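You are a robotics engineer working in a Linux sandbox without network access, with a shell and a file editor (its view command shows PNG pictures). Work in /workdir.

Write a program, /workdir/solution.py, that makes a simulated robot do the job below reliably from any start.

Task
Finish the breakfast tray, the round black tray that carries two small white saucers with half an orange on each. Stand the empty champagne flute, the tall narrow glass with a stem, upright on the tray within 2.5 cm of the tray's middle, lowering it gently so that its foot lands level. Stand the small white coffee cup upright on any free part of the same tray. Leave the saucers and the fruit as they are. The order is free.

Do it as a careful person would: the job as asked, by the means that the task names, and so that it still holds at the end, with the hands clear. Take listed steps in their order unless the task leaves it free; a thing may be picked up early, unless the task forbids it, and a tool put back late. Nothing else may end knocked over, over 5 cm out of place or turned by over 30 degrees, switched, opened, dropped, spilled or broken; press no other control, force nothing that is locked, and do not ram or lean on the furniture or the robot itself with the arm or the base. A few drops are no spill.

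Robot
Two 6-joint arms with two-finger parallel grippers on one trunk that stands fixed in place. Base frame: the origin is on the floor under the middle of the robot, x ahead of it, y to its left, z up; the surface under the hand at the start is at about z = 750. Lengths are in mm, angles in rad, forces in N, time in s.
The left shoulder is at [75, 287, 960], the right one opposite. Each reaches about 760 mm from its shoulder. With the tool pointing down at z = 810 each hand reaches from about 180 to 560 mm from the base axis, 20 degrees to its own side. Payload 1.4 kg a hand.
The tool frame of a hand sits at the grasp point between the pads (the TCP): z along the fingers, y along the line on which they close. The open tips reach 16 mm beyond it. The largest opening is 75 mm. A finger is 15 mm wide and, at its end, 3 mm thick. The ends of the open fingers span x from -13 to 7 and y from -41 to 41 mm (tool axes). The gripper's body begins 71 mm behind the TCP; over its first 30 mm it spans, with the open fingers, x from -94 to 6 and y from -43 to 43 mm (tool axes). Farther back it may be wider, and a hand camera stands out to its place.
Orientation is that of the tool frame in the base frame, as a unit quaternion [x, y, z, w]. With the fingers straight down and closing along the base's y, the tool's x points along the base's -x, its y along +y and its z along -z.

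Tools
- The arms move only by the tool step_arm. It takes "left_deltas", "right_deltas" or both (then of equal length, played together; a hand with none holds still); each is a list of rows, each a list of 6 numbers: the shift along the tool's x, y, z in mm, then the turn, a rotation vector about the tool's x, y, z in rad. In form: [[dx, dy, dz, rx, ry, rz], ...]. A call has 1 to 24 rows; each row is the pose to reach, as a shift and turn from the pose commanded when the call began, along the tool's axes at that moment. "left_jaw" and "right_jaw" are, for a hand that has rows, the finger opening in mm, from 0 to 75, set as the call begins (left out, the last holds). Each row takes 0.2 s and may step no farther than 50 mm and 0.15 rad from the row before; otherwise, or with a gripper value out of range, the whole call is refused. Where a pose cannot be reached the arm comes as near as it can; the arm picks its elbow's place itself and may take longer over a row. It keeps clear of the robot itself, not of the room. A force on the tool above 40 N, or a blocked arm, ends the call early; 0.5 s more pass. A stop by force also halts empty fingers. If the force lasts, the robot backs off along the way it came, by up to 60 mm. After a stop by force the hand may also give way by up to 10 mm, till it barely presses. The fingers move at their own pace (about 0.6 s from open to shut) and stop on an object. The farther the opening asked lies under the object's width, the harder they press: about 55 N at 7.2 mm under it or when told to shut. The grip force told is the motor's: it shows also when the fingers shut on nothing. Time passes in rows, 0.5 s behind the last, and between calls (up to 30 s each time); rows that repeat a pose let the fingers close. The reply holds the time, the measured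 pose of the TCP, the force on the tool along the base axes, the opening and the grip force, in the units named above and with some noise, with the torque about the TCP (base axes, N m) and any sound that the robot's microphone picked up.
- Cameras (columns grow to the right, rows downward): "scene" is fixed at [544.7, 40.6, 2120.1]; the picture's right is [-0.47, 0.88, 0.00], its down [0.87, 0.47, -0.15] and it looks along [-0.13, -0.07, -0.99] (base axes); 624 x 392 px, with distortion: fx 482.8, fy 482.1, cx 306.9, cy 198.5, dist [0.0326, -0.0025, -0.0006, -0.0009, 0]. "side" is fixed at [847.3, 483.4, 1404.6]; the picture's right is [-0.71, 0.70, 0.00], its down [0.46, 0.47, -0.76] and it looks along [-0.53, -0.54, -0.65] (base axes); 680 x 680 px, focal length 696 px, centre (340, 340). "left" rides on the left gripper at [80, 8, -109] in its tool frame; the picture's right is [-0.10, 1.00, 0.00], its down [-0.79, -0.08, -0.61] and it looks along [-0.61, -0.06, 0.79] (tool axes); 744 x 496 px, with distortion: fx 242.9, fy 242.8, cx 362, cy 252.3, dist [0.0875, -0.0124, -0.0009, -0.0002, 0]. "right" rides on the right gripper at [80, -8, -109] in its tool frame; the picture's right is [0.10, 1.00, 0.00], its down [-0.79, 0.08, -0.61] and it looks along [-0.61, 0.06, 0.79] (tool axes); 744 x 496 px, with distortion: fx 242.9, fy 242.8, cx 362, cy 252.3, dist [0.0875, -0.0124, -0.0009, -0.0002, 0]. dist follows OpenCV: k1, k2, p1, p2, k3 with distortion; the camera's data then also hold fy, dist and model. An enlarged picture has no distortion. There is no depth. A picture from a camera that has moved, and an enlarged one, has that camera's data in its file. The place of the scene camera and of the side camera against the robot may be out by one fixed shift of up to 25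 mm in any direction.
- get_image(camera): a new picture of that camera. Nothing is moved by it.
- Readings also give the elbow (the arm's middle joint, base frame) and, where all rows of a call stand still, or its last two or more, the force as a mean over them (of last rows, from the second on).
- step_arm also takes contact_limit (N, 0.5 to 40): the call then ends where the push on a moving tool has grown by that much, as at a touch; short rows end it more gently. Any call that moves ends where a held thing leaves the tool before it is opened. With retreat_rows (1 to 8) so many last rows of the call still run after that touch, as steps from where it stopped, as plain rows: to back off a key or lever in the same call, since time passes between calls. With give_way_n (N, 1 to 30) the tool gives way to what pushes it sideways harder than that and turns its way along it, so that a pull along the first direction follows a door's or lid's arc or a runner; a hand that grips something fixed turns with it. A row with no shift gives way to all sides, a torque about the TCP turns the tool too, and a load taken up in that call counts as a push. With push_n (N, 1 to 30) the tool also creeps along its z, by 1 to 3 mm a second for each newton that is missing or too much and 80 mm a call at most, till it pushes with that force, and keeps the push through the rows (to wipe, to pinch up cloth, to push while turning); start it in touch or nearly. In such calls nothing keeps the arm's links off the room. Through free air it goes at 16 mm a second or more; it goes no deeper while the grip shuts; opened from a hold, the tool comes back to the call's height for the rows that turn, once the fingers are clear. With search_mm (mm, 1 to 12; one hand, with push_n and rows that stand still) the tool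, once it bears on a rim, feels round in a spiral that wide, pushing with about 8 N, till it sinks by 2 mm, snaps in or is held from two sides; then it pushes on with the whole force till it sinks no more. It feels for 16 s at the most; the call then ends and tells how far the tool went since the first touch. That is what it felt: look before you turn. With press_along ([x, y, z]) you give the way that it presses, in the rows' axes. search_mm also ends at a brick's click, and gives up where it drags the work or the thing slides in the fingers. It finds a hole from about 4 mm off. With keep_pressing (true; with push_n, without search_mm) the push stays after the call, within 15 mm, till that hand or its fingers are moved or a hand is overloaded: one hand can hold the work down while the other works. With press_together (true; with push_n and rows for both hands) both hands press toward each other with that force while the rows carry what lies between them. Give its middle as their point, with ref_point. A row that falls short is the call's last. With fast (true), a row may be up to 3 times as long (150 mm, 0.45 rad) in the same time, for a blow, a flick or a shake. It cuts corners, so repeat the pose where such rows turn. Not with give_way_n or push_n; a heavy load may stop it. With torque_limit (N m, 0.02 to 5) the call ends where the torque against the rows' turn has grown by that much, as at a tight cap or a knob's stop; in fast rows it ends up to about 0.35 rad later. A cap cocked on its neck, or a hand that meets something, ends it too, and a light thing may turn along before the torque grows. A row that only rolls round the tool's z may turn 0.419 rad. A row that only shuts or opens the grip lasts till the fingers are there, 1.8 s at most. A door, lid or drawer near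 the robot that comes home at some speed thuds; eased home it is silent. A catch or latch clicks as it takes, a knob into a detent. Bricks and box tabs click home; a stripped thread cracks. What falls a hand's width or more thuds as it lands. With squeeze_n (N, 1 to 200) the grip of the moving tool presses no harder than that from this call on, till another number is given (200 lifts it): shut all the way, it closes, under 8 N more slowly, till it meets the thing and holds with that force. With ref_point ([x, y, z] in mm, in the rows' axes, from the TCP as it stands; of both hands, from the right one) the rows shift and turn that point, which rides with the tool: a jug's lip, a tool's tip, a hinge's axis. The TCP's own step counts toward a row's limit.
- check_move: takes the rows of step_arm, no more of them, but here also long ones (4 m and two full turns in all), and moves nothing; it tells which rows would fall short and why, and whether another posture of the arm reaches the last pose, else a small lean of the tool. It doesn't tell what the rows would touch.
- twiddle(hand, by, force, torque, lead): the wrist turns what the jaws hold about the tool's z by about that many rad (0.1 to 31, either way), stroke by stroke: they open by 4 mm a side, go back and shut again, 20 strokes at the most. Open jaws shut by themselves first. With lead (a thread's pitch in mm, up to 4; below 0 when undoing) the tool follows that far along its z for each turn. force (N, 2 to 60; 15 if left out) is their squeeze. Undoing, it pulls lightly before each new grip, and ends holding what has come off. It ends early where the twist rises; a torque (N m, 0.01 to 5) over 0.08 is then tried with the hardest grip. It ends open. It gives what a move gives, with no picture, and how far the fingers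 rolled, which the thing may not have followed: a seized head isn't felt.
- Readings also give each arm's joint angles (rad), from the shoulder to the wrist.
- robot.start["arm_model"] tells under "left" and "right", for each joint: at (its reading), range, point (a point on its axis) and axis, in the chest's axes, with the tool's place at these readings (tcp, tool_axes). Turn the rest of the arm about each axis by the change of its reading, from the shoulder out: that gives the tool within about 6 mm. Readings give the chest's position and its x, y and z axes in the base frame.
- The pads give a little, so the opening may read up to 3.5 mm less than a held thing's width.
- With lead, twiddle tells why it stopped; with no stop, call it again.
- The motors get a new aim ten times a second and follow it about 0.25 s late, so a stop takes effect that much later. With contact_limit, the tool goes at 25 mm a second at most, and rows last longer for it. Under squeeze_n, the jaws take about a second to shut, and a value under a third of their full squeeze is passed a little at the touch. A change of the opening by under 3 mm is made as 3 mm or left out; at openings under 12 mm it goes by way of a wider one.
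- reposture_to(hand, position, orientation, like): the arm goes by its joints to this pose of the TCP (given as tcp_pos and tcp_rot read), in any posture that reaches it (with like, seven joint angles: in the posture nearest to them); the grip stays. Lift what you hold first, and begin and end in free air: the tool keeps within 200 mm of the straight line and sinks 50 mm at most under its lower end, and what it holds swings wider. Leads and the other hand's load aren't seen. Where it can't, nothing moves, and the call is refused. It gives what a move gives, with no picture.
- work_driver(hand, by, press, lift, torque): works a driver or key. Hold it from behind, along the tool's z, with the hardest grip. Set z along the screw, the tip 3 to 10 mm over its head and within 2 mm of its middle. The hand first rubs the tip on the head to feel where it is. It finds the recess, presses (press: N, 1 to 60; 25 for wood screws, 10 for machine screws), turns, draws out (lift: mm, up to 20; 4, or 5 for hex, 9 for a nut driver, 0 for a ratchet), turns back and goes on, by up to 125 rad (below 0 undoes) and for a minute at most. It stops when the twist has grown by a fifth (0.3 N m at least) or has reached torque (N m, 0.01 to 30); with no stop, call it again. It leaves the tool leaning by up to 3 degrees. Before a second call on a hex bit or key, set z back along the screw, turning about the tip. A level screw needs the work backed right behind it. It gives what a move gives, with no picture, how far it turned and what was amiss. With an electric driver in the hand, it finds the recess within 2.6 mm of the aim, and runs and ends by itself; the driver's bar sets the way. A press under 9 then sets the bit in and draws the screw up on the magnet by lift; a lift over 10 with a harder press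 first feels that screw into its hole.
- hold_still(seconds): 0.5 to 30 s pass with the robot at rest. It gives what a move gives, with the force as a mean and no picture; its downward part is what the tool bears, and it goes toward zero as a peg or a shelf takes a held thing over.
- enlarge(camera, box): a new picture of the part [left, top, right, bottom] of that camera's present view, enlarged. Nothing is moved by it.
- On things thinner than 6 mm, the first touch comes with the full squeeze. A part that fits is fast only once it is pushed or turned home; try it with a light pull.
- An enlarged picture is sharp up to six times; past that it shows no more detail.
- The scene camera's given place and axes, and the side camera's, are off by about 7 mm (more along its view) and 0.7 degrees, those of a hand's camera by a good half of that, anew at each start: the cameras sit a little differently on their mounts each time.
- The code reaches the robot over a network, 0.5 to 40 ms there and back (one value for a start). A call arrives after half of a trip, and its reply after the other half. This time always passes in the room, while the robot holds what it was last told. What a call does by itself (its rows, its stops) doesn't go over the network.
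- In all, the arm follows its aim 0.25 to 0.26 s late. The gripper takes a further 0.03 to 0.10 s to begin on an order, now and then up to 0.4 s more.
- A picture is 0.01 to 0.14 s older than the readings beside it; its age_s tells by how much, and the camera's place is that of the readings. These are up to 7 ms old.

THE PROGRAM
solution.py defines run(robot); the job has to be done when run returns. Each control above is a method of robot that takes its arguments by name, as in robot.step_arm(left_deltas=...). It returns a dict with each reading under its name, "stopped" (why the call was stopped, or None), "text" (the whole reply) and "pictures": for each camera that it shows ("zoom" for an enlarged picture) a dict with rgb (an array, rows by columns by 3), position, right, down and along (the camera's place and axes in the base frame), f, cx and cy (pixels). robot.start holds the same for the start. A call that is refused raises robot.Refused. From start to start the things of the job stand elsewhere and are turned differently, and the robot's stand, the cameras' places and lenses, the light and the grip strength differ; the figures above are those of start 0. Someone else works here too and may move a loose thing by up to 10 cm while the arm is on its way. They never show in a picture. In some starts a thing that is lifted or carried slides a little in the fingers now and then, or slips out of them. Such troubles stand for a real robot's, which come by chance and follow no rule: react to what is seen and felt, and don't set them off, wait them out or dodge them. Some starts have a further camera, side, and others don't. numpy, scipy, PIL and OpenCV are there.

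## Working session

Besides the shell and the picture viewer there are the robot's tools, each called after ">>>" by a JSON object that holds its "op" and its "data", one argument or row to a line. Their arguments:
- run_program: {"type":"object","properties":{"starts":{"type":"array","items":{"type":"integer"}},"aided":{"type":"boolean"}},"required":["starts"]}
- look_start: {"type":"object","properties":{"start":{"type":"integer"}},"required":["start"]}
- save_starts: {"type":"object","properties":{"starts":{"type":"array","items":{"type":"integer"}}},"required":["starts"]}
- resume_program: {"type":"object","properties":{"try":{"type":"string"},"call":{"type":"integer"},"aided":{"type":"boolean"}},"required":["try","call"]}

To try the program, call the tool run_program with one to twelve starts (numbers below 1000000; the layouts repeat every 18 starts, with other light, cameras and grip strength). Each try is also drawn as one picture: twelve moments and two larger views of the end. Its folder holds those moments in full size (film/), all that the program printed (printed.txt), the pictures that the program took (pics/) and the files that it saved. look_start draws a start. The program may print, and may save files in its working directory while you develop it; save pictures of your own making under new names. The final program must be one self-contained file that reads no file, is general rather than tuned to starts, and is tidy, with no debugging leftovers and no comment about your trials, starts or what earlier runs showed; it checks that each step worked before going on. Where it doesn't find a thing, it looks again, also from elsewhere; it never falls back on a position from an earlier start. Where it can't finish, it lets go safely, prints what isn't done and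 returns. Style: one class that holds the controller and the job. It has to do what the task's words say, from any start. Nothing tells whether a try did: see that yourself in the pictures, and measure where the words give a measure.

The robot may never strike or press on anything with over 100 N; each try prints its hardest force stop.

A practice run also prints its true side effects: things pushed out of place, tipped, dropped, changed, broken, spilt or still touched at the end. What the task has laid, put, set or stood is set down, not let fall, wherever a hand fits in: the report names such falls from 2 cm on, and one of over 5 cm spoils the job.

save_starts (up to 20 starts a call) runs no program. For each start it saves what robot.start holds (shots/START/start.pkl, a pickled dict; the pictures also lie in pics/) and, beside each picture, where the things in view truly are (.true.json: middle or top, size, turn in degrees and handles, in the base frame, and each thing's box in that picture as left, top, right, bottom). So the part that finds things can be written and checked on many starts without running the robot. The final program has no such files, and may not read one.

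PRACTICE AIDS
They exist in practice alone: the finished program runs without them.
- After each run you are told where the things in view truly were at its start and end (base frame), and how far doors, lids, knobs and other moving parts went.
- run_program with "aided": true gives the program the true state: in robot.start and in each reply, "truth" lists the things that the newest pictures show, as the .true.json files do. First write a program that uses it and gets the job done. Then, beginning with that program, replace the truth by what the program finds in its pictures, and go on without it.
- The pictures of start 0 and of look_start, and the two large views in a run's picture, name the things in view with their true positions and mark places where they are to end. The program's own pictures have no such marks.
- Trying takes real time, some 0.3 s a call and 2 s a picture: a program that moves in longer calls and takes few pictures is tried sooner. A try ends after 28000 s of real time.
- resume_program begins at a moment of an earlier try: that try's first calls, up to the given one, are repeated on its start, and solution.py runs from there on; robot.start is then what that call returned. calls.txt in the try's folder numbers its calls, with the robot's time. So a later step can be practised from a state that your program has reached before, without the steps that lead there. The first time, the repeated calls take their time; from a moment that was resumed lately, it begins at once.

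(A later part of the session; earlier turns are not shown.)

```bash
cd /workdir/dev; cat b_arm.py
```

```text
# ---------------------------------------------------------------- the arm and its room

def tool_axes(yaw, pitch):
    """Tool axes with the fingers pitched down along this yaw and closing level."""
    yaw, pitch = np.broadcast_arrays(yaw, pitch)
    along = heading(yaw) * np.cos(pitch)[..., None] - UP * np.sin(pitch)[..., None]
    across = heading(yaw + np.pi / 2)
    return np.stack([np.cross(across, along), across, along], -1)


def make_arm(model, chest):
    """The moving joints of an arm's model, in the base frame."""
    moving = np.any(model["axis"], axis=1)
    points = np.array(model["point"])[moving] + chest
    return SimpleNamespace(
        moving=moving, at=np.array(model["at"])[moving], limits=np.array(model["range"])[moving],
        points=points, axes=np.array(model["axis"])[moving], shoulder=points[0],
        tcp=np.array(model["tcp"]) + chest, tool=np.array(model["tool_axes"]).T)


def arm_chain(arm, angles):
    """For rows of joint angles: the tool's pose, its Jacobian and the joints' places."""
    rotation, shift = np.tile(np.eye(3), (len(angles), 1, 1)), np.zeros((len(angles), 3))
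    points, axes = [], []
    for point, axis, angle in zip(arm.points, arm.axes, (angles - arm.at).T):
        points.append(rotation @ point + shift)
        axes.append(rotation @ axis)
        rotation = rotation @ turn(np.outer(angle, axis))
        shift = points[-1] - rotation @ point
    tcp, points, axes = rotation @ arm.tcp + shift, np.stack(points, 1), np.stack(axes, 1)
    jacobian = np.concatenate([np.cross(axes, tcp[:, None] - points), axes], 2).transpose(0, 2, 1)
    return SimpleNamespace(tcp=tcp, tool=rotation @ arm.tool, jacobian=jacobian, points=points)


def solve_arm(arm, positions, axes):
    """Joint angles for rows of poses, and the reach that each leaves to spare (0: out of reach)."""
    angles = np.tile(arm.at, (len(positions), 1))
    angles[:, 0] += arm.axes[0, 2] * (bearing(positions - arm.shoulder)
                                      - bearing(arm.points[3] - arm.shoulder))
    angles[:, 3:] = arm.limits[3:].mean(1)
    weight = np.array([1, 1, 1, 200, 200, 200])
    for _ in range(25):
        chain = arm_chain(arm, angles)
        swing = turn_vector(axes @ chain.tool.transpose(0, 2, 1))
        miss = weight * np.c_[positions - chain.tcp, swing]
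        slope = chain.jacobian.transpose(0, 2, 1) * weight
        step = np.linalg.solve(slope @ slope.transpose(0, 2, 1) + 200 * np.eye(6),
                               slope @ miss[..., None])[..., 0]
        step /= np.maximum(1, np.abs(step).max(1, keepdims=True) / 0.4)
        angles = np.clip(angles + step, *(arm.limits + [0.08, -0.08]).T)
    links = np.linalg.norm(np.diff(arm.points[1:4], axis=0), axis=1).sum()
    stretch = np.linalg.norm(chain.points[:, 3] - chain.points[:, 1], axis=1)
    return angles, (np.linalg.norm(miss, axis=1) < 1) * (links - 4 - stretch)


def error_basis(arm, angles):
    """How the terms of ERROR_SPREAD shift and turn the true tool away from its reading."""
    chain = arm_chain(arm, angles)
    basis = np.zeros((len(angles), 6, len(ERROR_SPREAD)))
    basis[:, :, :6] = chain.jacobian
    basis[:, :3, 3:6] *= 0.2
    basis[:, :3, 6:9] = chain.tool
    basis[:, :3, 9:12] = np.eye(3)
    basis[:, :, 12:] = np.eye(6)
    return basis


def leading_poses(arm, aim, positions, axes):
    """Commands that lead a loaded arm through rows of poses, from the first, where aim holds it."""
    angles, _ = solve_arm(arm, np.vstack([aim[0], positions]), np.vstack([aim[1][None], axes]))
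    lag, leads = angles[1] - angles[0], []
    for step, jacobian in zip(np.diff(angles[1:], axis=0), arm_chain(arm, angles[2:]).jacobian):
        lever = jacobian[2]
        expected = -lever * JOINT_SAG - np.sign(step) * (JOINT_PLAY + np.abs(lever) * JOINT_DRAG)
        change = np.clip(lag, expected - 0.15 * DEG, expected + 0.15 * DEG) - lag
        lag = lag + change * np.minimum(np.abs(step) / (0.4 * DEG), 1)
        leads.append(-jacobian @ lag)
    leads = np.array(leads)
    return positions[1:] + leads[:, :3], turn(leads[:, 3:]) @ axes[1:]


def gripper_parts(opening):
    """Points filling each convex part of a hand, in the tool frame."""
    half = opening / 2
    parts = [((-8, 7, side * half, side * (half + 4), 16),
              (-64, 7, side * half, side * (half + 28), -71))
             for side in (1, -1)]
    parts += [((-94, 7, -72, 72, -71), (-94, 7, -72, 72, -105)),
              ((-80, -8, -36, 36, -105), (-125, -8, -36, 36, -135)),
              ((-125, -8, -36, 36, -135), (-125, -8, -36, 36, -250)),
              ((-8, 98, -24, 24, -94), (-8, 98, -24, 24, -135))]
    a, b, c = (grid.reshape(-1, 1) for grid in np.mgrid[0:1:4j, 0:1:5j, 0:1:4j])
    points = []
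    for front, back in parts:
        x0, x1, y0, y1, z = np.hsplit(front + c * np.subtract(back, front), 5)
        points.append(np.hstack([x0 + a * (x1 - x0), y0 + b * (y1 - y0), z]))
    return points


def mask(view, points):
    """Mark what the convex body through these points covers in the view."""
    hull = cv2.convexHull(np.int32(np.clip(project(view, points), -9999, 9999)))
    cv2.fillConvexPoly(view.free, hull, 0)
    cv2.polylines(view.free, [hull], True, 0, 5)


def mask_hand(view, position, axes, opening):
    for part in gripper_parts(opening)[:3]:
        mask(view, position + part @ axes.T)


def post(base, radius, height, ring=0.0):
    """An upright obstacle: all that lies within radius of a point, or of a ring around it."""
    return SimpleNamespace(base=base, radius=radius, top=base[2] + height, ring=ring)


def thing_posts(thing):
    posts = [post(thing.base, thing.kind.grip_width / 2, thing.kind.height),
             post(thing.base, thing.kind.radius, 8)]
    if thing.kind is CUP:
        posts.append(post(thing.base + (HANDLE.reach - 10) * heading(thing.yaw), 10, HANDLE.top))
    return posts


def side_gaps(points, posts):
    """For each obstacle, how far the points lie beside it."""
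    return np.array([np.abs(level_distance(points, p.base) - p.ring) - p.radius for p in posts])


def hand_gaps(positions, axes, posts):
    """For each obstacle, its least distance from the open hand in each of these poses."""
    points = positions[:, None] + np.vstack(gripper_parts(OPEN)) @ axes.transpose(0, 2, 1)
    return np.array([np.hypot(np.maximum(side_gaps(points, [p])[0], 0),
                              np.maximum(points[..., 2] - p.top, 0)).min(-1) for p in posts])


def hidden_share(pose, thing, posts):
    """How much of a thing's lowest ring the obstacles hide from the camera of a hand."""
    radius, height, _ = thing.kind.rings[0]
    rays = np.linspace(pose[0] + pose[1] @ HAND_CAMERA,
                       thing.base + height * UP + radius * circle(12), 40)
    lower = np.array([rays[..., 2] < p.top + 5 for p in posts])
    return ((side_gaps(rays, posts) < 5) & lower).any((0, 1)).mean()


def between(first, last, shares):
    """Poses at these shares of the straight way from one pose to another."""
    swing = turn(np.outer(shares, turn_vector(last[1] @ first[1].T)))
    return first[0] + np.outer(shares, last[0] - first[0]), swing @ first[1]


def soft_way(first, last, speed):
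    """Poses a row apart on a straight way that starts and ends softly, at a mean speed in mm/s."""
    seconds = max(np.linalg.norm(last[0] - first[0]) / speed,
                  np.linalg.norm(turn_vector(last[1] @ first[1].T)) / 0.45)
    time = np.linspace(0, 1, int(seconds / 0.2) + 2)
    return between(first, last, time * time * (3 - 2 * time))


def at_height(position, z):
    return position * [1, 1, 0] + z * UP


def pose_over(arm, position, yaw, pitch):
    """A pose at travel height over this one, drawn in and turned as the arm needs it up there."""
    out, pitch = bearing(position - arm.shoulder), np.clip(pitch, 55 * DEG, 70 * DEG)
    reach = np.minimum(level_distance(position, arm.shoulder),
                       np.interp(pitch / DEG, (55, 70), (475, 415)))
    swing = np.clip(bearing(heading(yaw - out)), -50 * DEG, 50 * DEG)
    return (at_height(arm.shoulder + reach[..., None] * heading(out), TRAVEL_Z),
            tool_axes(out + swing, pitch))


def approach(arm, kind, base, yaw, pitch):
    """Poses high over, just before and at the grip of a thing standing at base."""
    axes = tool_axes(yaw, pitch)
    grip = base + kind.grip_height * UP + 0 * heading(yaw)
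    before = grip - (90 * heading(yaw) if kind is FLUTE else 70 * axes[..., 2])
    return [pose_over(arm, before, yaw, pitch), (before, axes), (grip, axes)]


def departure(arm, position, axes):
    """Poses that take an open hand up and back from what stands between its fingers."""
    yaw, pitch = bearing(axes[:, 1]) - np.pi / 2, np.arctan2(-axes[2, 2], -axes[2, 0])
    clear = position + 45 * UP - 45 * np.cos(pitch) * heading(yaw)
    return [(clear, axes), pose_over(arm, clear, yaw, pitch)]


def crowding(gap):
    """Cost of having only this much room."""
    return np.where(gap < 6, np.inf, (np.maximum(45 - gap, 0) / 15) ** 2)


def carry_ways(kind, start, goal, tray, posts):
    """Ways with one bend for the base of a carried thing, the best first, as (stops, cost).

    A good way is short and low, and leads over little but flat ground. It keeps to the part of
    the table between the start and the tray, away from the table's edges.
    """
    middle = (start + goal) / 2
    bends = disc_grid(middle, 200, 20)
    ways = np.concatenate([np.linspace(start, bends, 41, axis=1),
                           np.linspace(bends, goal, 41, axis=1)[:, 1:]], 1)
    steps = level_distance(ways[:, 1:], ways[:, :-1])
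    gaps = side_gaps(ways, posts) - kind.radius
    rough = (gaps < 15).any(0)
    tall = np.maximum([[p.top - TABLE_Z - TRAY.rim] for p in posts], 0)
    climb = (tall * (gaps.min(2) < 10)).max(0)
    span = np.vstack([start, tray.centre + (TRAY.radius + 60) * circle(4)])
    astray = level_distance(bends, np.clip(bends, span.min(0), span.max(0)))
    cost = ((steps * (1 + 3 * rough[:, 1:])).sum(1) / 200 + climb / 4 + astray
            + ((tall > 0) * np.clip(25 - gaps.min(2), 0, 15) ** 2).sum(0) / 200)
    for k in np.argsort(cost):
        flips = np.flatnonzero(rough[k, 1:] != rough[k, :-1])
        marks = np.unique([0, 40, 80, *(flips + rough[k, flips])])
        stops = [start]
        for first, last in zip(marks, marks[1:]):
            stride = 140 if rough[k, first + 1] else 60
            count = int(level_distance(ways[k, first], ways[k, last]) // stride) + 1
            stops += list(np.linspace(ways[k, first], ways[k, last], count + 1)[1:])
        yield at_height(np.array(stops), TABLE_Z + TRAY.rim + max(climb[k] + 10, 17)), cost[k]
```

```bash
cd /workdir/dev; cat c_job.py | head -420
```

```text
# ---------------------------------------------------------------- controller and job

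class BreakfastTray:
    """Drives the two hands and does the job. A step that fails raises RuntimeError."""

    def __init__(self, robot):
        self.robot = robot
        self.reading = robot.start
        self.hands = [self.make_hand("right", -1), self.make_hand("left", 1)]
        self.camera_shift = {name: np.zeros(3) for name in ("scene", "side")
                             if name in robot.start["pictures"]}
        self.tray = None
        self.things = {}
        self.failed_picks = []
        self.flute_lowered = False

    def make_hand(self, name, side):
        hand = SimpleNamespace(
            name=name, side=side,
            arm=make_arm(self.reading["arm_model"][name], self.reading["chest position"]),
            error=np.zeros(len(ERROR_SPREAD)), cov=spread(*ERROR_SPREAD), looked_from=None,
            mount=np.zeros(3), finger_pictures=[], load=None)
        hand.aim = self.read_pose(hand)
        return hand

    def other(self, hand):
        return self.hands[hand is self.hands[0]]

    # ------------------------------------------------------------ moving

    def read_pose(self, hand):
        return (np.array(self.reading[hand.name + "_tcp_pos"]),
                Rotation.from_quat(self.reading[hand.name + "_tcp_rot"]).as_matrix())

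    def opening(self, hand):
        return self.reading[hand.name + "_width"]

    def present_basis(self, hand):
        angles = np.array(self.reading[hand.name + "_joint angles"])[hand.arm.moving]
        return error_basis(hand.arm, angles[None])[0]

    def true_pose(self, hand):
        position, axes = self.read_pose(hand)
        error = self.present_basis(hand) @ hand.error
        return position + error[:3], turn(error[3:]) @ axes

    def as_read(self, hand, positions, axes):
        """The readings at which the hand truly has this pose, or rows of poses."""
        angles, _ = solve_arm(hand.arm, positions.reshape(-1, 3) - hand.error[9:12],
                              axes.reshape(-1, 3, 3))
        error = (error_basis(hand.arm, angles) @ hand.error).reshape(*positions.shape[:-1], 6)
        return positions - error[..., :3], turn(-error[..., 3:]) @ axes

    def rows(self, hand, positions, axes):
        position, frame = hand.aim
        return np.c_[(positions - position) @ frame, turn_vector(frame.T @ axes)].tolist()

    def play(self, hand, positions, axes, jaw=None, **options):
        """Command these poses, one a row."""
        if jaw is not None:
            options[hand.name + "_jaw"] = jaw
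        for first in range(0, len(positions), 24):
            part = positions[first:first + 24], axes[first:first + 24]
            options[hand.name + "_deltas"] = self.rows(hand, *part)
            self.reading = self.robot.step_arm(**options)
            hand.aim = part[0][-1], part[1][-1]
            if self.reading["stopped"]:
                hand.aim = self.read_pose(hand)
                raise RuntimeError(self.reading["stopped"])
            if short := re.search(r"\(row (\d+):.*short by ([\d.]+) mm", self.reading["text"]):
                row, shortfall = int(short[1]) - 1, float(short[2])
                asked, reached = (part[0][row], part[1][row]), self.read_pose(hand)
                share = min(1, shortfall / (np.linalg.norm(asked[0] - reached[0]) + 1))
                hand.aim = tuple(each[0] for each in between(asked, reached, [share]))
                if np.linalg.norm(hand.aim[0] - part[0][-1]) > 10:
                    raise RuntimeError(f"the {hand.name} hand falls short")

    def glide(self, hand, aim, speed, **options):
        positions, axes = soft_way(hand.aim, aim, speed)
        self.play(hand, positions[1:], axes[1:], **options)

    def move(self, hand, pose, speed=140, **options):
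        self.glide(hand, self.as_read(hand, *pose), speed, **options)

    def nudge(self, hand, shift, swing=np.zeros(3), speed=40, **options):
        self.glide(hand, (hand.aim[0] + shift, turn(swing) @ hand.aim[1]), speed, **options)

    def rest(self, hand):
        """Let the arm come to a standstill, so that its pictures agree with its readings."""
        self.nudge(hand, np.zeros(3))

    def settle(self, hand, pose, across=1.0):
        """Work off friction till the hand is at the pose, most of all across the fingers."""
        for _ in range(6):
            position, axes = self.true_pose(hand)
            miss, swing = pose[0] - position, turn_vector(pose[1] @ axes.T)
            if (abs(miss @ axes[:, 1]) < across and np.linalg.norm(miss) < 3.5
                    and np.linalg.norm(swing) < 0.9 * DEG):
                return
            self.nudge(hand, 0.8 * miss, 0.6 * swing)

    def set_jaw(self, hand, jaw, **options):
        self.play(hand, *between(hand.aim, hand.aim, np.ones(8)), jaw=jaw, **options)

    def can_follow(self, hand, poses, margin=0):
        """Whether the arm reaches these poses in turn, each moved by margin toward the body."""
        positions, axes = self.as_read(hand, *map(np.array, zip(*poses)))
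        rows = self.rows(hand, positions - [margin, 0, margin], axes)
        try:
            return "short" not in self.robot.check_move(**{hand.name + "_deltas": rows})["text"]
        except self.robot.Refused:
            return False

    def high_pose(self, hand, yaw, reach=330):
        """A pose above all the things, from which the hand's camera looks ahead and down."""
        return (at_height(hand.arm.shoulder + reach * heading(yaw), TRAVEL_Z),
                tool_axes(yaw, 70 * DEG))

    def rise(self, hand):
        position, axes = self.true_pose(hand)
        clear, over = departure(hand.arm, position, axes)
        if position[2] < TRAVEL_Z - 50:
            self.nudge(hand, clear[0] - position)
        if position[2] < TRAVEL_Z - 12:
            self.move(hand, over, 100)

    def park(self, hand, yaw=40 * DEG):
        """Take the hand up and out to its own side, out of the fixed camera's way."""
        pose = self.high_pose(hand, hand.side * yaw)
        if np.linalg.norm(pose[0] - self.true_pose(hand)[0]) > 20:
            self.rise(hand)
            self.move(hand, pose)

    # ------------------------------------------------------------ looking

    def picture(self, camera, wide=None, around=None):
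        """A new view: the whole picture, or the part of a wide view around some points."""
        if wide is None:
            return make_view(self.robot.get_image(camera=camera)["pictures"][camera])
        pixels, size = project(wide, around), np.array(wide.free.shape[::-1])
        low = np.clip(pixels.min(0), 0, size - 30)
        box = [int(value) for value in (*low, *np.clip(pixels.max(0), low + 30, size))]
        view = make_view(self.robot.enlarge(camera=camera, box=box)["pictures"]["zoom"])
        return altered(view, eye=wide.eye, axes=wide.axes)

    def fixed_view(self, camera):
        view = self.picture(camera)
        return altered(view, eye=view.eye + self.camera_shift[camera])

    def hand_view(self, hand):
        """A new view from a hand, placed by its readings. Open fingers show the camera's mount."""
        view = self.picture(hand.name)
        position, axes = self.read_pose(hand)
        if self.opening(hand) > OPEN - 1 and len(hand.finger_pictures) < 6:
            hand.finger_pictures.append(view.light)
            fit = find_mount(altered(view, eye=(view.eye - position) @ axes, axes=view.axes @ axes,
                                     light=np.mean(hand.finger_pictures, axis=0)))
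            note("mount", hand.name, fit.x, fit.support)
            if fit.support > 0.5:
                hand.mount = fit.x
        view.eye = view.eye + axes @ hand.mount
        mask_hand(view, position, axes, self.opening(hand))
        if hand.looked_from is not None:
            kept = np.ones(len(ERROR_SPREAD))
            kept[12:] = np.exp(-(np.linalg.norm(position - hand.looked_from) + 10) / 400)
            hand.cov = hand.cov * np.outer(kept, kept) + spread(*ERROR_SPREAD) * (1 - kept ** 2)
            hand.looked_from = position
        return view

    def corrected(self, hand, view):
        return displaced(view, self.present_basis(hand) @ hand.error, self.read_pose(hand)[0])

    def learn_pose(self, hand, view, edges, reaches, doubts=(), first_shift=0, first_turn=0):
        """Fit the hand's true pose, and unknowns with these doubts, to edges(view, unknowns).

        If the fit holds, the hand keeps what it has learnt and the unknowns are returned.
        """
        basis, pivot = self.present_basis(hand), self.read_pose(hand)[0]
        mean = np.r_[basis @ hand.error, np.zeros(len(doubts))]
        cov = spread(*np.ones(6), *doubts)
        cov[:6, :6] = basis @ hand.cov @ basis.T
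        start = mean.copy()
        start[:3] += first_shift
        start[3:6] += first_turn
        fit = fit_edges(lambda x: edges(displaced(view, x, pivot), x[6:]),
                        mean, cov, reaches, start)
        note("learn", hand.name, (fit.x - mean)[:3], (fit.x - mean)[3:6] / DEG, fit.x[6:], fit.seen, fit.support)
        if fit.support < 0.45 or fit.seen < (40 if hand.looked_from is None else 20):
            return None
        gain = hand.cov @ basis.T @ np.linalg.inv(cov[:6, :6])
        hand.error = hand.error + gain @ (fit.x - mean)[:6]
        hand.cov = hand.cov + gain @ (fit.cov - cov)[:6, :6] @ gain.T
        hand.looked_from = pivot
        return fit.x[6:]

    def learn_from_tray(self, hand, view):
        """Correct the hand's pose by the tray in its view; tells whether the tray fitted."""
        def edges(moved, _):
            return tray_edges(moved, self.tray)

        reaches = (10, 7, 5, 3, 2)
        if hand.looked_from is not None:
            return self.learn_pose(hand, view, edges, reaches) is not None
        rough = rough_turn(self.corrected(hand, view), self.tray, self.read_pose(hand)[0])
        return self.learn_pose(hand, view, edges, (14, 14, *reaches), first_turn=rough) is not None

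    def calibrate(self, hand):
        """Let the hand look at the tray, to learn how far its readings are off."""
        yaw = bearing(self.tray.centre - hand.arm.shoulder)
        distance = level_distance(self.tray.centre, hand.arm.shoulder)
        for short, swing in ((190, 0), (240, 12 * DEG), (150, -12 * DEG)):
            self.move(hand, self.high_pose(hand, yaw + swing, np.clip(distance - short, 280, 460)))
            self.rest(hand)
            if self.learn_from_tray(hand, self.hand_view(hand)):
                return
        raise RuntimeError(f"the {hand.name} hand does not see the tray")

    def floor_z(self, place):
        on_tray = level_distance(place, self.tray.centre) < TRAY.bottom_radius
        return TABLE_Z + TRAY.floor * on_tray

    def lookouts(self):
        """Views of the table, each taken only when the one before was not enough."""
        for yaw in (40 * DEG, 70 * DEG):
            for hand in self.hands:
                self.park(hand, yaw)
            for camera in self.camera_shift:
                yield camera, self.fixed_view(camera)
        for hand in self.hands:
            if self.tray is not None:
                self.calibrate(hand)
            for yaw, reach in ((-30, 280), (0, 260), (-10, 420)):
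                self.move(hand, self.high_pose(hand, hand.side * yaw * DEG, reach))
                self.rest(hand)
                view = self.hand_view(hand)
                if self.tray is not None:
                    self.learn_from_tray(hand, view)
                yield hand.name, self.corrected(hand, view)
            self.park(hand)

    def search_tray(self, camera, wide):
        """Look for the tray in a wide view. A fixed camera's place is then corrected so that it
        sees the tray at the table's height, and where the camera before it saw the tray."""
        tray = find_tray(wide, WORK_MIDDLE, WORK_RADIUS, 20)
        if tray is not None:
            view = self.picture(camera, wide, tray.centre + (TRAY.radius + 25) * circle(16))
            tray = find_tray(view, tray.centre, 25, 20)
        self.tray = self.tray or tray
        if tray is not None and camera in self.camera_shift:
            note("tray", tray.centre, tray.rise, tray.saucers - tray.centre)
            shift = self.tray.centre - tray.centre - tray.rise * UP
            self.camera_shift[camera] += shift
            wide.eye = wide.eye + shift

    def failures_at(self, place):
        return [pick for pick in self.failed_picks if level_distance(pick.base, place) < 20]

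    def closer_looks(self, camera, wide, kind, score):
        """Enlarged views of the best-scoring places on the table, each with its place."""
        for place, _ in best_places(score, disc_grid(WORK_MIDDLE, WORK_RADIUS, 2.5), 4):
            place = at_height(place, self.floor_z(place))
            yield self.picture(camera, wide, surroundings(kind, place, 45)), place

    def search(self, camera, wide, kind):
        """The thing, if it shows at one of its likeliest places in a wide view; else None."""
        for view, place in self.closer_looks(camera, wide, kind,
                                             lambda p: thing_score(wide, kind, p)):
            if thing := find_thing(view, kind, place, 25):
                failures = len(self.failures_at(thing.base))
                doubtful = kind is CUP and thing.faint and failures in (2, 3)
                return (doubtful and find_tipped_cup(view, thing.base)) or thing
        if kind is CUP and camera == "scene":  # a tipped cup is known by its outline from above
            for view, place in self.closer_looks(camera, wide, kind,
                                                 lambda p: patch_score(wide, p)):
                if thing := find_tipped_cup(view, place):
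                    return thing
        return None

    def survey(self):
        """Find the tray, the flute and the cup anew, and leave the hands out of the way."""
        self.tray, self.things = None, {}
        for camera, wide in self.lookouts():
            self.search_tray(camera, wide)
            for kind in (FLUTE, CUP):
                if self.tray is not None and kind.name not in self.things:
                    thing = self.search(camera, wide, kind)
                    if thing is not None:
                        self.things[kind.name] = thing
            if len(self.things) == 2:
                break
        if self.tray is None:
            raise RuntimeError("the tray is not found")
        for hand in self.hands:
            self.park(hand)

    def check_unmoved(self, carried):
        """Make sure that neither the tray nor the other thing shows in a new place."""
        wide = self.fixed_view("scene")
        tray = find_tray(wide, self.tray.centre, 120)
        note("unmoved tray", tray and tray.centre - self.tray.centre)
        if tray is not None and level_distance(tray.centre, self.tray.centre) > 10:
            raise RuntimeError("the tray has moved")
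        for thing in self.things.values():
            if thing.kind is carried or thing.kind is TIPPED_CUP:
                continue
            (place, _), = best_places(lambda p: thing_score(wide, thing.kind, p),
                                      disc_grid(thing.base, 130, 2.5))
            if level_distance(place, thing.base) > 15:
                view = self.picture("scene", wide, surroundings(thing.kind, place, 45))
                if find_thing(view, thing.kind, place, 8) is not None:
                    raise RuntimeError(f"the {thing.kind.name} has moved")

    def is_done(self, kind):
        thing = self.things.get(kind.name)
        if thing is None or thing.kind is TIPPED_CUP:
            return False
        distance = level_distance(thing.base, self.tray.centre)
        if kind is FLUTE:
            return distance < 18 and self.flute_lowered
        leaves_room = side_gaps(self.tray.centre, thing_posts(thing)).min() > FLUTE.radius + 10
        return (distance < TRAY.bottom_radius - 30 and (leaves_room or self.is_done(FLUTE))
                and level_distance(self.tray.saucers, thing.base).min() > SAUCER.radius + 25)

    # ------------------------------------------------------------ planning

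    def obstacles(self, things):
        posts = [post(self.tray.centre, 8, TRAY.rim, ring=TRAY.radius - 8)]
        for saucer in self.tray.saucers:
            posts += [post(saucer, SAUCER.radius, SAUCER.rim),
                      post(saucer, SAUCER.fruit_radius, SAUCER.fruit_top)]
        if FLUTE.name not in self.things:  # it may stand there unseen
            posts.append(post(self.tray.centre, FLUTE.radius, FLUTE.height))
        return posts + [each for thing in things for each in thing_posts(thing)]

    def free_spot(self, kind, near, posts):
        """The nearest place where a thing can stand clear of the obstacles."""
        spots = disc_grid(near, 150, 3)
        spots = spots[side_gaps(spots, posts).min(0) > kind.radius]
        spot = spots[np.argmin(level_distance(spots, near))]
        return at_height(spot, self.floor_z(spot))

    def spots(self, thing, posts):
        """Where the thing may be stood, and the cost of each spot."""
        middle = self.tray.centre + TRAY.floor * UP
        if thing.kind is TIPPED_CUP:
            return self.free_spot(thing.kind, thing.base, posts)[None], np.zeros(1)
        spots = middle[None] if thing.kind is FLUTE else middle + 102 * circle(36)
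        costs = crowding(side_gaps(spots, posts) - thing.kind.radius).sum(0)
        return spots[np.isfinite(costs)], costs[np.isfinite(costs)]

    def stances(self, hand, kind, bases, posts):
        """The hand's ways to reach a thing at any of these bases, with the cost of each."""
        index, swing, rank = (grid.ravel() for grid in np.meshgrid(
            np.arange(len(bases)), np.arange(-120, 121, 10) * DEG, np.arange(len(kind.pitches))))
        yaw, pitch = bearing(bases[index] - hand.arm.shoulder) + swing, kind.pitches[rank]
        cost = (swing / (45 * DEG)) ** 2 + 0.1 * rank
        for positions, axes in approach(hand.arm, kind, bases[index], yaw, pitch)[::-1]:
            left = np.flatnonzero(np.isfinite(cost))
            if len(left):
                _, spare = solve_arm(hand.arm, *self.as_read(hand, positions[left], axes[left]))
                gaps = hand_gaps(positions[left], axes[left], posts)
                cost[left] += 0.3 * crowding(spare) + crowding(gaps).sum(0)
        return [SimpleNamespace(index=index[k], base=bases[index[k]], yaw=yaw[k], pitch=pitch[k],
                                cost=cost[k], room=None) for k in np.flatnonzero(np.isfinite(cost))]

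    def pick_cost(self, hand, thing, pick, posts):
        """What speaks against a stance for picking up: a blocked view, a failure, a handle."""
        _, before, _ = approach(hand.arm, thing.kind, pick.base, pick.yaw, pick.pitch)
        cost = 10 * sum(abs(failed.yaw - pick.yaw) < 15 * DEG
                        for failed in self.failures_at(pick.base))
        askew = np.arccos(abs(np.cos(thing.yaw - pick.yaw))) / DEG
        if thing.kind is TIPPED_CUP:
            return cost + crowding(45 - 3 * askew)
        if thing.kind is CUP:
            cost += crowding(65 - 1.5 * askew)
        return cost + 100 * hidden_share(before, thing, posts) ** 2

    def place_cost(self, thing, pick, place):
        """What speaks against a stance for setting down, after this one for picking up."""
        if thing.kind is TIPPED_CUP:
            lean = thing.lean - (pick.pitch - place.pitch) * np.cos(thing.yaw - pick.yaw)
            return crowding(45 - 1.3 * abs(lean) / DEG) + 3 * abs(place.yaw - pick.yaw)
        if place.pitch != pick.pitch:
            return np.inf
        if thing.kind is FLUTE:
            return 0.0
        handle = place.base + HANDLE.reach * heading(thing.yaw + place.yaw - pick.yaw)
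        distance = level_distance(handle, self.tray.centre)
        return crowding(min(distance - FLUTE.radius, TRAY.radius + 10 - distance))

    def plans(self, hand, thing, others):
        """The hand's ways to bring a thing to its spot, unchecked between their poses."""
        kind, posts = thing.kind, self.obstacles(others)
        crosses = hand.side * (thing.base - self.tray.centre)[1] < -60
        if crosses and kind is FLUTE:
            return  # the other hand would have no room to watch
        spots, spot_costs = self.spots(thing, posts)
        places = self.stances(hand, kind, spots, posts)
        for pick in self.stances(hand, kind, thing.base[None], posts):
            pick.cost += self.pick_cost(hand, thing, pick, posts) + 3 * crosses
            for place in places if np.isfinite(pick.cost) else ():
                cost = (pick.cost + place.cost + spot_costs[place.index]
                        + self.place_cost(thing, pick, place))
                if np.isfinite(cost):
                    result = altered(thing, base=place.base, yaw=thing.yaw + place.yaw - pick.yaw)
                    yield SimpleNamespace(hand=hand, kind=kind, pick=pick, place=place, posts=posts,
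                                          result=result, cost=cost)

    def has_room(self, plan, stance, margin):
        """Whether the robot's own body leaves this margin to the hand in a stance."""
        if stance.room is None:
            poses = approach(plan.hand.arm, plan.kind, stance.base, stance.yaw, stance.pitch)
            stance.room = 0
            for room in BODY_MARGINS[::-1]:
                if not self.can_follow(plan.hand, poses, room):
                    break
                stance.room = room
        return stance.room >= margin
```

```bash
cd /workdir/dev; sed -n '421,900p' c_job.py
```

```text
    def routes(self, plan):
        """The plan with each good way to carry the thing that keeps the hand off the others."""
        arm, kind, pick, place = plan.hand.arm, plan.kind, plan.pick, plan.place
        first, last = (approach(arm, kind, s.base, s.yaw, s.pitch) for s in (pick, place))
        ways = carry_ways(kind, pick.base, place.base, self.tray, plan.posts)
        for stops, cost in islice(ways, 40):
            gone = np.cumsum(np.r_[0, level_distance(stops[1:], stops[:-1]) + 1])
            yaws = pick.yaw + (place.yaw - pick.yaw) * gone / gone[-1]
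            pitches = pick.pitch + (place.pitch - pick.pitch) * gone / gone[-1]
            route = [*first, *zip(stops + kind.grip_height * UP, tool_axes(yaws, pitches)),
                     last[2], *departure(arm, *last[2])]
            gap = min(hand_gaps(*between(a, b, np.linspace(0, 1, 8)), plan.posts).min()
                      for a, b in zip(route, route[1:]))
            cost += plan.cost + crowding(gap)
            if np.isfinite(cost):
                yield altered(plan, stops=stops, yaws=yaws, route=route, cost=cost)

    def plan(self, thing, others):
        """A cheap way to bring a thing to the tray whose whole route is free, or None."""
        plans = sorted((plan for hand in self.hands for plan in self.plans(hand, thing, others)),
                       key=lambda plan: plan.cost)
        for margin in BODY_MARGINS:
            roomy = (plan for plan in plans if self.has_room(plan, plan.pick, margin)
                     and self.has_room(plan, plan.place, margin))
            for plan in islice(roomy, 0, 40, 8):
                for routed in sorted(self.routes(plan), key=lambda routed: routed.cost):
                    if (self.can_follow(plan.hand, routed.route)
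                            and self.can_follow(plan.hand, routed.route[2:-2], -10)):
                        return routed
        return None

    def next_plan(self):
        """The first step of the order that leaves the hands the most room, or None."""
        choices = []
        for thing in self.things.values():
            if self.is_done(thing.kind):
                continue
            others = [other for other in self.things.values() if other is not thing]
            first = self.plan(thing, others)
            if first is not None:
                later = [self.plan(other, [first.result]) for other in others
                         if not self.is_done(other.kind)]
                cost = first.cost + sum(100 if plan is None else plan.cost for plan in later)
                choices.append((cost, first))
                note("order", thing.kind.name, first.cost, choices[-1][0])
        return min(choices, key=lambda choice: choice[0])[1] if choices else None

    # ------------------------------------------------------------ picking up

    def sight(self, hand, thing):
        """Measure from the hand where the thing is; gives how far that is from its last place."""
        self.rest(hand)
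        view, kind, guess = self.hand_view(hand), thing.kind, thing
        self.learn_from_tray(hand, view)
        reaches, base, score = (12, 8, 6, 4), thing.base, 1.0
        if kind is not TIPPED_CUP:
            base, score = find_ring(self.corrected(hand, view), thing)
            note("sight", kind.name, base - thing.base, score)
            guess, reaches = altered(thing, base=at_height(base, thing.base[2])), (4, 3, 2)
        change = None
        if score > 0.35:
            change = self.learn_pose(hand, view, lambda v, x: thing_edges(v, shifted(guess, x)),
                                     reaches, (4, 4, 5 * DEG), first_shift=guess.base - base)
        if change is None:
            raise RuntimeError(f"the {kind.name} is not where it was seen")
        last, found = thing.base, shifted(guess, change)
        thing.base, thing.yaw = found.base, found.yaw
        return level_distance(last, thing.base)

    def pick_up(self, plan):
        hand, kind, thing = plan.hand, plan.kind, self.things[plan.kind.name]

        def way():
            return approach(hand.arm, kind, thing.base, plan.pick.yaw, plan.pick.pitch)

        self.move(hand, way()[0], jaw=OPEN)
        self.sight(hand, thing)
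        self.move(hand, way()[1], 100)
        self.sight(hand, thing)
        for _ in range(5):
            self.settle(hand, way()[1])
            if self.sight(hand, thing) < 2:
                break
        else:
            raise RuntimeError(f"the looks at the {kind.name} do not agree")
        self.check_unmoved(kind)
        _, before, grip = way()
        self.settle(hand, before)
        for share in (0.5, 0.75, 1.0):
            pose = before[0] + share * (grip[0] - before[0]), grip[1]
            self.nudge(hand, pose[0] - self.true_pose(hand)[0])
            self.settle(hand, pose)
            miss = (pose[0] - self.true_pose(hand)[0]) @ grip[1]
            note("miss", miss)
            if abs(miss[1]) > 4 or np.linalg.norm(miss) > 10:
                raise RuntimeError(f"the fingers do not get around the {kind.name}")
        self.set_jaw(hand, 0, squeeze_n=kind.squeeze)
        self.take_load(plan, thing.base, plan.pick.yaw)

    def take_load(self, plan, base, yaw):
        """Check and remember that the hand holds a thing whose base is now here."""
        position, axes = self.true_pose(plan.hand)
        plan.hand.load = SimpleNamespace(
            kind=plan.kind, posts=plan.posts, slip=np.zeros(5), frame=axes.T @ turn(yaw * UP),
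            held_at=(base + plan.kind.grip_height * UP - position) @ axes)
        self.check_grip(plan.hand)

    def check_grip(self, hand):
        kind = hand.load.kind
        if abs(self.opening(hand) - kind.grip_width + 1) > 6:
            raise RuntimeError(f"the {kind.name} is not well held")

    # ------------------------------------------------------------ carrying

    def load_poser(self, hand):
        """A function that gives the load's base and axes for a slip in the fingers.

        A slip is a shift ahead, across and up, and a roll and a pitch about the grip.
        """
        load, (position, axes) = hand.load, self.true_pose(hand)

        def pose(slip):
            frame = axes @ load.frame
            tilt = frame @ turn([*slip[3:], 0])
            return (position + axes @ load.held_at + frame @ slip[:3]
                    - load.kind.grip_height * tilt[:, 2], tilt)

        return pose

    def load_pose(self, hand):
        return self.load_poser(hand)(hand.load.slip)

    def level_pose(self, hand, base, yaw):
        """The hand's pose that holds its load upright, with the base here."""
        (position, axes), (load_base, load_axes) = self.true_pose(hand), self.load_pose(hand)
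        swing = turn(yaw * UP) @ load_axes.T
        return base + swing @ (position - load_base), swing @ axes

    def post_watcher(self, plan):
        """Bring the other hand to look at the tray across the carrier's way; gives its view."""
        watcher = self.other(plan.hand)
        for swing, distance in ((95, 195), (80, 195), (65, 195), (65, 250), (50, 170)):
            yaw = bearing(self.tray.centre - plan.hand.arm.shoulder) - watcher.side * swing * DEG
            pose = (at_height(self.tray.centre - distance * heading(yaw), TRAVEL_Z),
                    tool_axes(yaw, 52 * DEG))
            if self.can_follow(watcher, [pose]):
                self.move(watcher, pose)
                self.rest(watcher)
                view = self.hand_view(watcher)
                sees_tray = self.learn_from_tray(watcher, view)
                if sees_tray and self.can_follow(plan.hand, plan.route[:-2]):
                    return self.corrected(watcher, view)
        raise RuntimeError("the other hand cannot watch the tray")

    def fit_flute(self, hand, wide):
        """Fit the flute's slip to its foot, as the other hand sees it."""
        watcher, pose = self.other(hand), self.load_poser(hand)
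        base, frame = pose(np.zeros(5))
        view = self.picture(watcher.name, wide,
                            base + 60 * np.vstack([np.eye(3), -np.eye(3)]) - 15 * UP)
        mask_hand(view, *self.true_pose(watcher), self.opening(watcher))
        shifts = np.mgrid[-35:36, 0:1, -60:9].reshape(3, -1).T
        (place, _), = best_places(lambda p: ring_score(view, FLUTE, FLUTE.rings[0], p),
                                  base + shifts @ frame.T)
        ahead, _, up = (place - base) @ frame
        note("foot", ahead, up)
        return fit_edges(lambda x: ring_edges(view, FLUTE.rings[0], *pose(x)), np.zeros(5),
                         spread(3, 2, 15, 1 * DEG, 4 * DEG),
                         np.array([4, 3, 2, 2]) * max(1, 0.8 * pixels_per_mm(view, base)),
                         [0, 0, up, 0, -ahead / FLUTE.grip_height])

    def fit_cup(self, hand):
        """Fit the cup's slip to its outline, as the hand itself sees it."""
        view = self.hand_view(hand)
        mask(self.corrected(hand, view), surroundings(CUP, self.load_pose(hand)[0], 14))
        self.learn_from_tray(hand, view)
        view, pose = self.corrected(hand, view), self.load_poser(hand)
        view.free[:] = 1
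        fits = [fit_edges(lambda x: cup_edges(view, *pose(x)), np.zeros(5),
                          spread(4, 1.5, 15, 2 * DEG, 6 * DEG), (9, 6, 4, 3), [0, 0, -slide, 0, 0])
                for slide in (0, 8, 16, 24)]
        note("cupfits", [(round(f.x[2], 1).item(), round(f.support, 2).item()) for f in fits], keep(view, *pose(np.zeros(5))))
        return max(fits, key=lambda fit: fit.support)

    def check_load(self, plan):
        """Measure how the load sits in the fingers. Over flat ground, a poor hold is given up."""
        hand, kind = plan.hand, plan.kind
        fit = self.fit_flute(hand, plan.lookout) if kind is FLUTE else self.fit_cup(hand)
        seen = fit.support > 0.35
        if seen:
            hand.load.slip = fit.x
        note("slip", fit.x[:3], fit.x[3:] / DEG, fit.support)
        peek(self, "carry", hand, plan.result)
        if side_gaps(self.load_pose(hand)[0], plan.posts).min() > kind.radius:
            self.check_grip(hand)
            if not seen or hand.load.slip[2] < -kind.slide_limit:
                raise RuntimeError(f"the {kind.name} has slid in the fingers")

    def hold_at(self, plan, base, yaw, speed):
        """Take the load to this place, and lift it again there if it has come down."""
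        hand = plan.hand
        goal = self.as_read(hand, *self.level_pose(hand, base, yaw))
        way = soft_way(self.read_pose(hand), goal, speed)
        self.play(hand, *leading_poses(hand.arm, hand.aim, *way))
        for _ in range(4):
            self.check_load(plan)
            if self.load_pose(hand)[0][2] > base[2] - 6:
                return
            (position, axes), pose = self.true_pose(hand), self.level_pose(hand, base, yaw)
            self.nudge(hand, pose[0] - position, turn_vector(pose[1] @ axes.T))
        raise RuntimeError(f"the {plan.kind.name} does not stay up")

    # ------------------------------------------------------------ setting down

    def lower(self, hand):
        """Lower the load slowly till the hand stops following: then the ground bears it.

        Friction also holds the hand for a while, so a halt counts only once the hand has come
        down to the ground, or lags farther behind its command than friction lets it.
        """
        def height():
            base, _ = self.load_pose(hand)
            return base[2] - self.floor_z(base)

        first = height()
        self.nudge(hand, -UP * max(first - 9, 5), speed=12)
        heights = [height()]
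        while heights[-1] > -15:
            self.nudge(hand, -2.5 * UP, speed=6)
            heights.append(height())
            peek(self, "lowering", hand, hand.load)
            halted = len(heights) > 3 and heights[-4] - heights[-1] < 2
            lag = self.read_pose(hand)[0][2] - hand.aim[0][2]
            if halted and (lag > 9 or heights[-1] < min(first - 4, 8)):
                note("lower", np.array(heights), lag, self.reading[hand.name + "_wrist_force"])
                return
        raise RuntimeError(f"the {hand.load.kind.name} does not come to rest")

    def let_go(self, hand):
        hand.load = None
        for _ in range(3):
            if self.opening(hand) > OPEN - 3:
                return
            self.set_jaw(hand, OPEN)
        raise RuntimeError(f"the {hand.name} hand does not open")

    def stand_up(self, plan):
        """Lift a tipped cup and turn it so far that it will settle on its base."""
        for pose in plan.route[3], plan.route[-4]:
            self.move(plan.hand, pose, 30)
            self.settle(plan.hand, pose, 3)
        self.take_load(plan, pose[0] - (CUP.grip_height + 4) * UP, plan.place.yaw)

    def carry(self, plan):
        """Lift the load, take it to its spot and hold it level just over that."""
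        hand, kind = plan.hand, plan.kind
        plan.stops[0, :2] = self.things[kind.name].base[:2]
        self.hold_at(plan, plan.stops[0], plan.yaws[0], 40)
        for stop, yaw in zip(plan.stops[1:], plan.yaws[1:]):
            self.hold_at(plan, stop, yaw, 80)
        for height in (26, 18) if kind is FLUTE else (24,):
            pose = self.level_pose(hand, plan.place.base + height * UP, plan.place.yaw)
            self.settle(hand, pose, 2)
            self.check_load(plan)

    def bring(self, plan):
        hand, kind = plan.hand, plan.kind
        note("plan", hand.name, kind.name, plan.pick.pitch / DEG, plan.pick.yaw / DEG, plan.place.yaw / DEG, plan.pick.room, "z", plan.stops[0, 2] - 750, plan.place.pitch / DEG, (plan.stops - self.tray.centre)[:, :2].round().astype(int).tolist())
        if kind is FLUTE:
            plan.lookout = self.post_watcher(plan)
            self.flute_lowered = False
        self.failed_picks.append(plan.pick)  # till it has worked
        self.pick_up(plan)
        self.failed_picks.pop()
        if kind is TIPPED_CUP:
            self.stand_up(plan)
        else:
            self.carry(plan)
        self.lower(hand)
        peek(self, "down", hand, plan.result)
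        self.let_go(hand)
        self.flute_lowered |= kind is FLUTE
        self.park(self.other(hand))
        self.rise(hand)

    def free_hands(self):
        """Stand down what is still held on the nearest free ground, let go and withdraw."""
        for hand in self.hands:
            if hand.load is not None and self.opening(hand) > hand.load.kind.grip_width - 15:
                base, axes = self.load_pose(hand)
                spot = self.free_spot(hand.load.kind, base, hand.load.posts)
                spot[2] = max(base[2], spot[2] + 4)
                with suppress(RuntimeError):
                    self.settle(hand, self.level_pose(hand, spot, bearing(axes[:, 0])), 3)
                with suppress(RuntimeError):
                    self.lower(hand)
                    peek(self, "trouble", hand, hand.load)
            self.let_go(hand)
        for hand in sorted(self.hands, key=lambda hand: -hand.aim[0][2]):
            self.park(hand)

    # ------------------------------------------------------------ the job

    def do_next(self):
        """Take on one of the things that are left; tells whether there was a way to."""
        for hand in self.hands:
            if hand.looked_from is None:
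                self.calibrate(hand)
                self.park(hand)
        plan = self.next_plan()
        if plan is not None:
            self.bring(plan)
        return plan is not None

    def run(self):
        """Work in rounds. Each begins with free hands and a new look, which checks the last."""
        idle_rounds = 0
        for rounds_left in range(ROUNDS, 0, -1):
            try:
                self.things = {}
                self.free_hands()
                self.survey()
                finished = self.is_done(FLUTE) and self.is_done(CUP)
                if finished or idle_rounds > 1 or rounds_left <= CLEARING_ROUNDS:
                    break
                idle_rounds = 0 if self.do_next() else idle_rounds + 1
            except (RuntimeError, ValueError, self.robot.Refused) as trouble:
                print(f"Setback: {trouble}.")
        for kind in (FLUTE, CUP):
            print(f"Done: the {kind.name} stands in its place on the tray." if self.is_done(kind)
                  else f"Not done: the {kind.name} does not stand in its place on the tray.")


def run(robot):
    BreakfastTray(robot).run()
```

View /workdir/runs/028_start911/film.png

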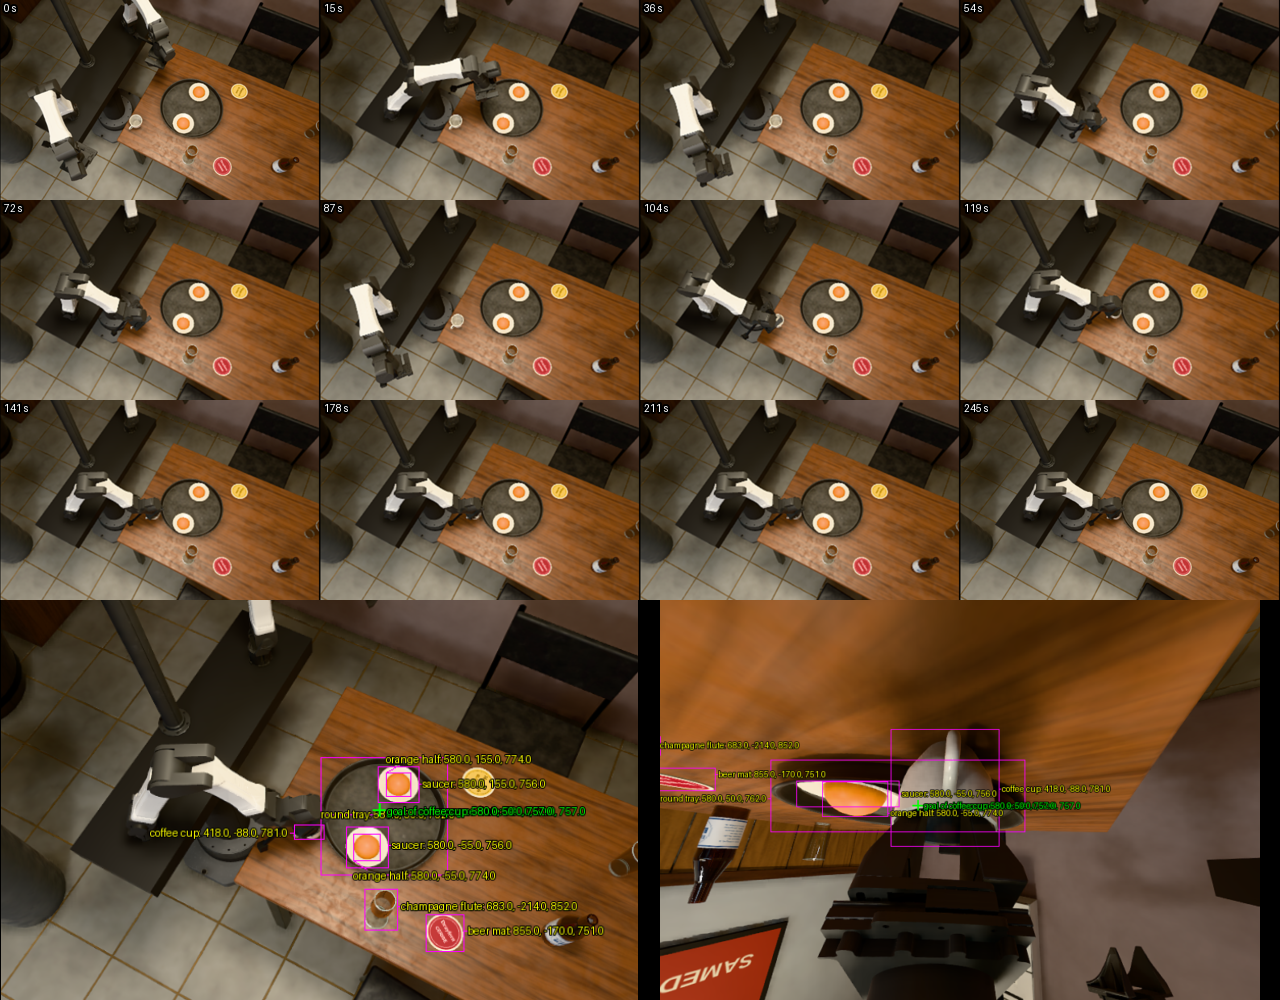

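```bash
cd /workdir; cut -c1-220 runs/028_start911/calls.txt | sed -n '1,130p'; ls runs/028_start911/pics | head -80
```

```text
1 1.4 s step_arm
2 4.9 s step_arm
3 6.2 s step_arm
4 8.3 s step_arm
5 8.3 s get_image
6 8.6 s enlarge
7 10.1 s enlarge
8 10.8 s enlarge
9 15.0 s step_arm
10 15.7 s step_arm
11 15.7 s get_image
12 20.0 s step_arm
13 23.7 s step_arm
14 24.4 s step_arm
15 24.4 s get_image
16 28.1 s step_arm
17 28.3 s check_move
18 28.3 s check_move
19 28.4 s check_move
20 28.4 s check_move
21 29.2 s check_move
22 29.2 s check_move
23 32.1 s check_move
24 32.1 s check_move
25 32.1 s check_move
26 32.1 s check_move
27 32.7 s check_move
28 32.7 s check_move
29 35.8 s check_move
30 35.8 s check_move
31 35.9 s check_move
32 35.9 s check_move
33 36.5 s check_move
34 36.5 s check_move
35 36.7 s check_move
36 36.7 s check_move
37 36.8 s check_move
38 36.8 s check_move
39 37.6 s check_move
40 37.6 s check_move
41 42.3 s step_arm
42 43.0 s step_arm
43 43.0 s get_image
44 45.5 s step_arm
45 46.2 s step_arm
46 46.2 s get_image
47 47.1 s step_arm
48 47.8 s step_arm
49 47.8 s get_image
50 48.0 s get_image
51 49.7 s step_arm
52 50.8 s step_arm
53 51.9 s step_arm
54 54.4 s step_arm
55 56.4 s step_arm
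56 56.5 s get_image
57 57.3 s step_arm
58 58.0 s step_arm
59 58.7 s step_arm
60 60.0 s step_arm
61 61.1 s step_arm
62 62.2 s step_arm
63 63.4 s step_arm
64 64.5 s step_arm
65 65.6 s step_arm
66 66.7 s step_arm
67 67.9 s step_arm
68 69.0 s step_arm
69 71.8 s step_arm
70 73.7 s step_arm
71 76.0 s step_arm
72 80.5 s step_arm
73 80.5 s get_image
74 80.8 s enlarge
75 82.1 s enlarge
76 82.8 s enlarge
77 83.0 s check_move
78 83.0 s check_move
79 83.1 s check_move
80 83.1 s check_move
81 84.0 s check_move
82 84.0 s check_move
83 86.9 s check_move
84 86.9 s check_move
85 87.0 s check_move
86 87.0 s check_move
87 87.8 s check_move
88 87.8 s check_move
89 91.4 s check_move
90 91.4 s check_move
91 91.4 s check_move
92 91.5 s check_move
93 92.3 s check_move
94 92.3 s check_move
95 92.6 s check_move
96 92.6 s check_move
97 92.6 s check_move
98 92.6 s check_move
99 93.7 s check_move
100 93.7 s check_move
101 98.4 s step_arm
102 99.1 s step_arm
103 99.1 s get_image
104 101.6 s step_arm
105 102.4 s step_arm
106 102.4 s get_image
107 103.3 s step_arm
108 104.0 s step_arm
109 104.7 s step_arm
110 104.7 s get_image
111 104.8 s get_image
112 106.6 s step_arm
113 107.7 s step_arm
114 108.8 s step_arm
115 111.3 s step_arm
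116 112.8 s step_arm
117 112.8 s get_image
118 114.3 s step_arm
119 114.3 s get_image
120 115.5 s step_arm
121 115.5 s get_image
122 116.6 s step_arm
123 119.3 s step_arm
124 120.4 s step_arm
125 121.5 s step_arm
126 122.7 s step_arm
127 123.8 s step_arm
128 124.9 s step_arm
129 126.0 s step_arm
130 127.1 s step_arm
000_left.json
000_left.png
000_right.json
000_right.png
000_scene.json
000_scene.png
000_side.json
000_side.png
006_scene.json
006_scene.png
007_zoom.json
007_zoom.png
008_zoom.json
008_zoom.png
009_zoom.json
009_zoom.png
013_right.json
013_right.png
018_left.json
018_left.png
049_right.json
049_right.png
052_right.json
052_right.png
056_right.json
056_right.png
057_scene.json
057_scene.png
064_right.json
064_right.png
085_scene.json
085_scene.png
086_zoom.json
086_zoom.png
087_zoom.json
087_zoom.png
088_zoom.json
088_zoom.png
118_right.json
118_right.png
121_right.json
121_right.png
126_right.json
126_right.png
127_scene.json
127_scene.png
134_right.json
134_right.png
136_right.json
136_right.png
138_right.json
138_right.png
```

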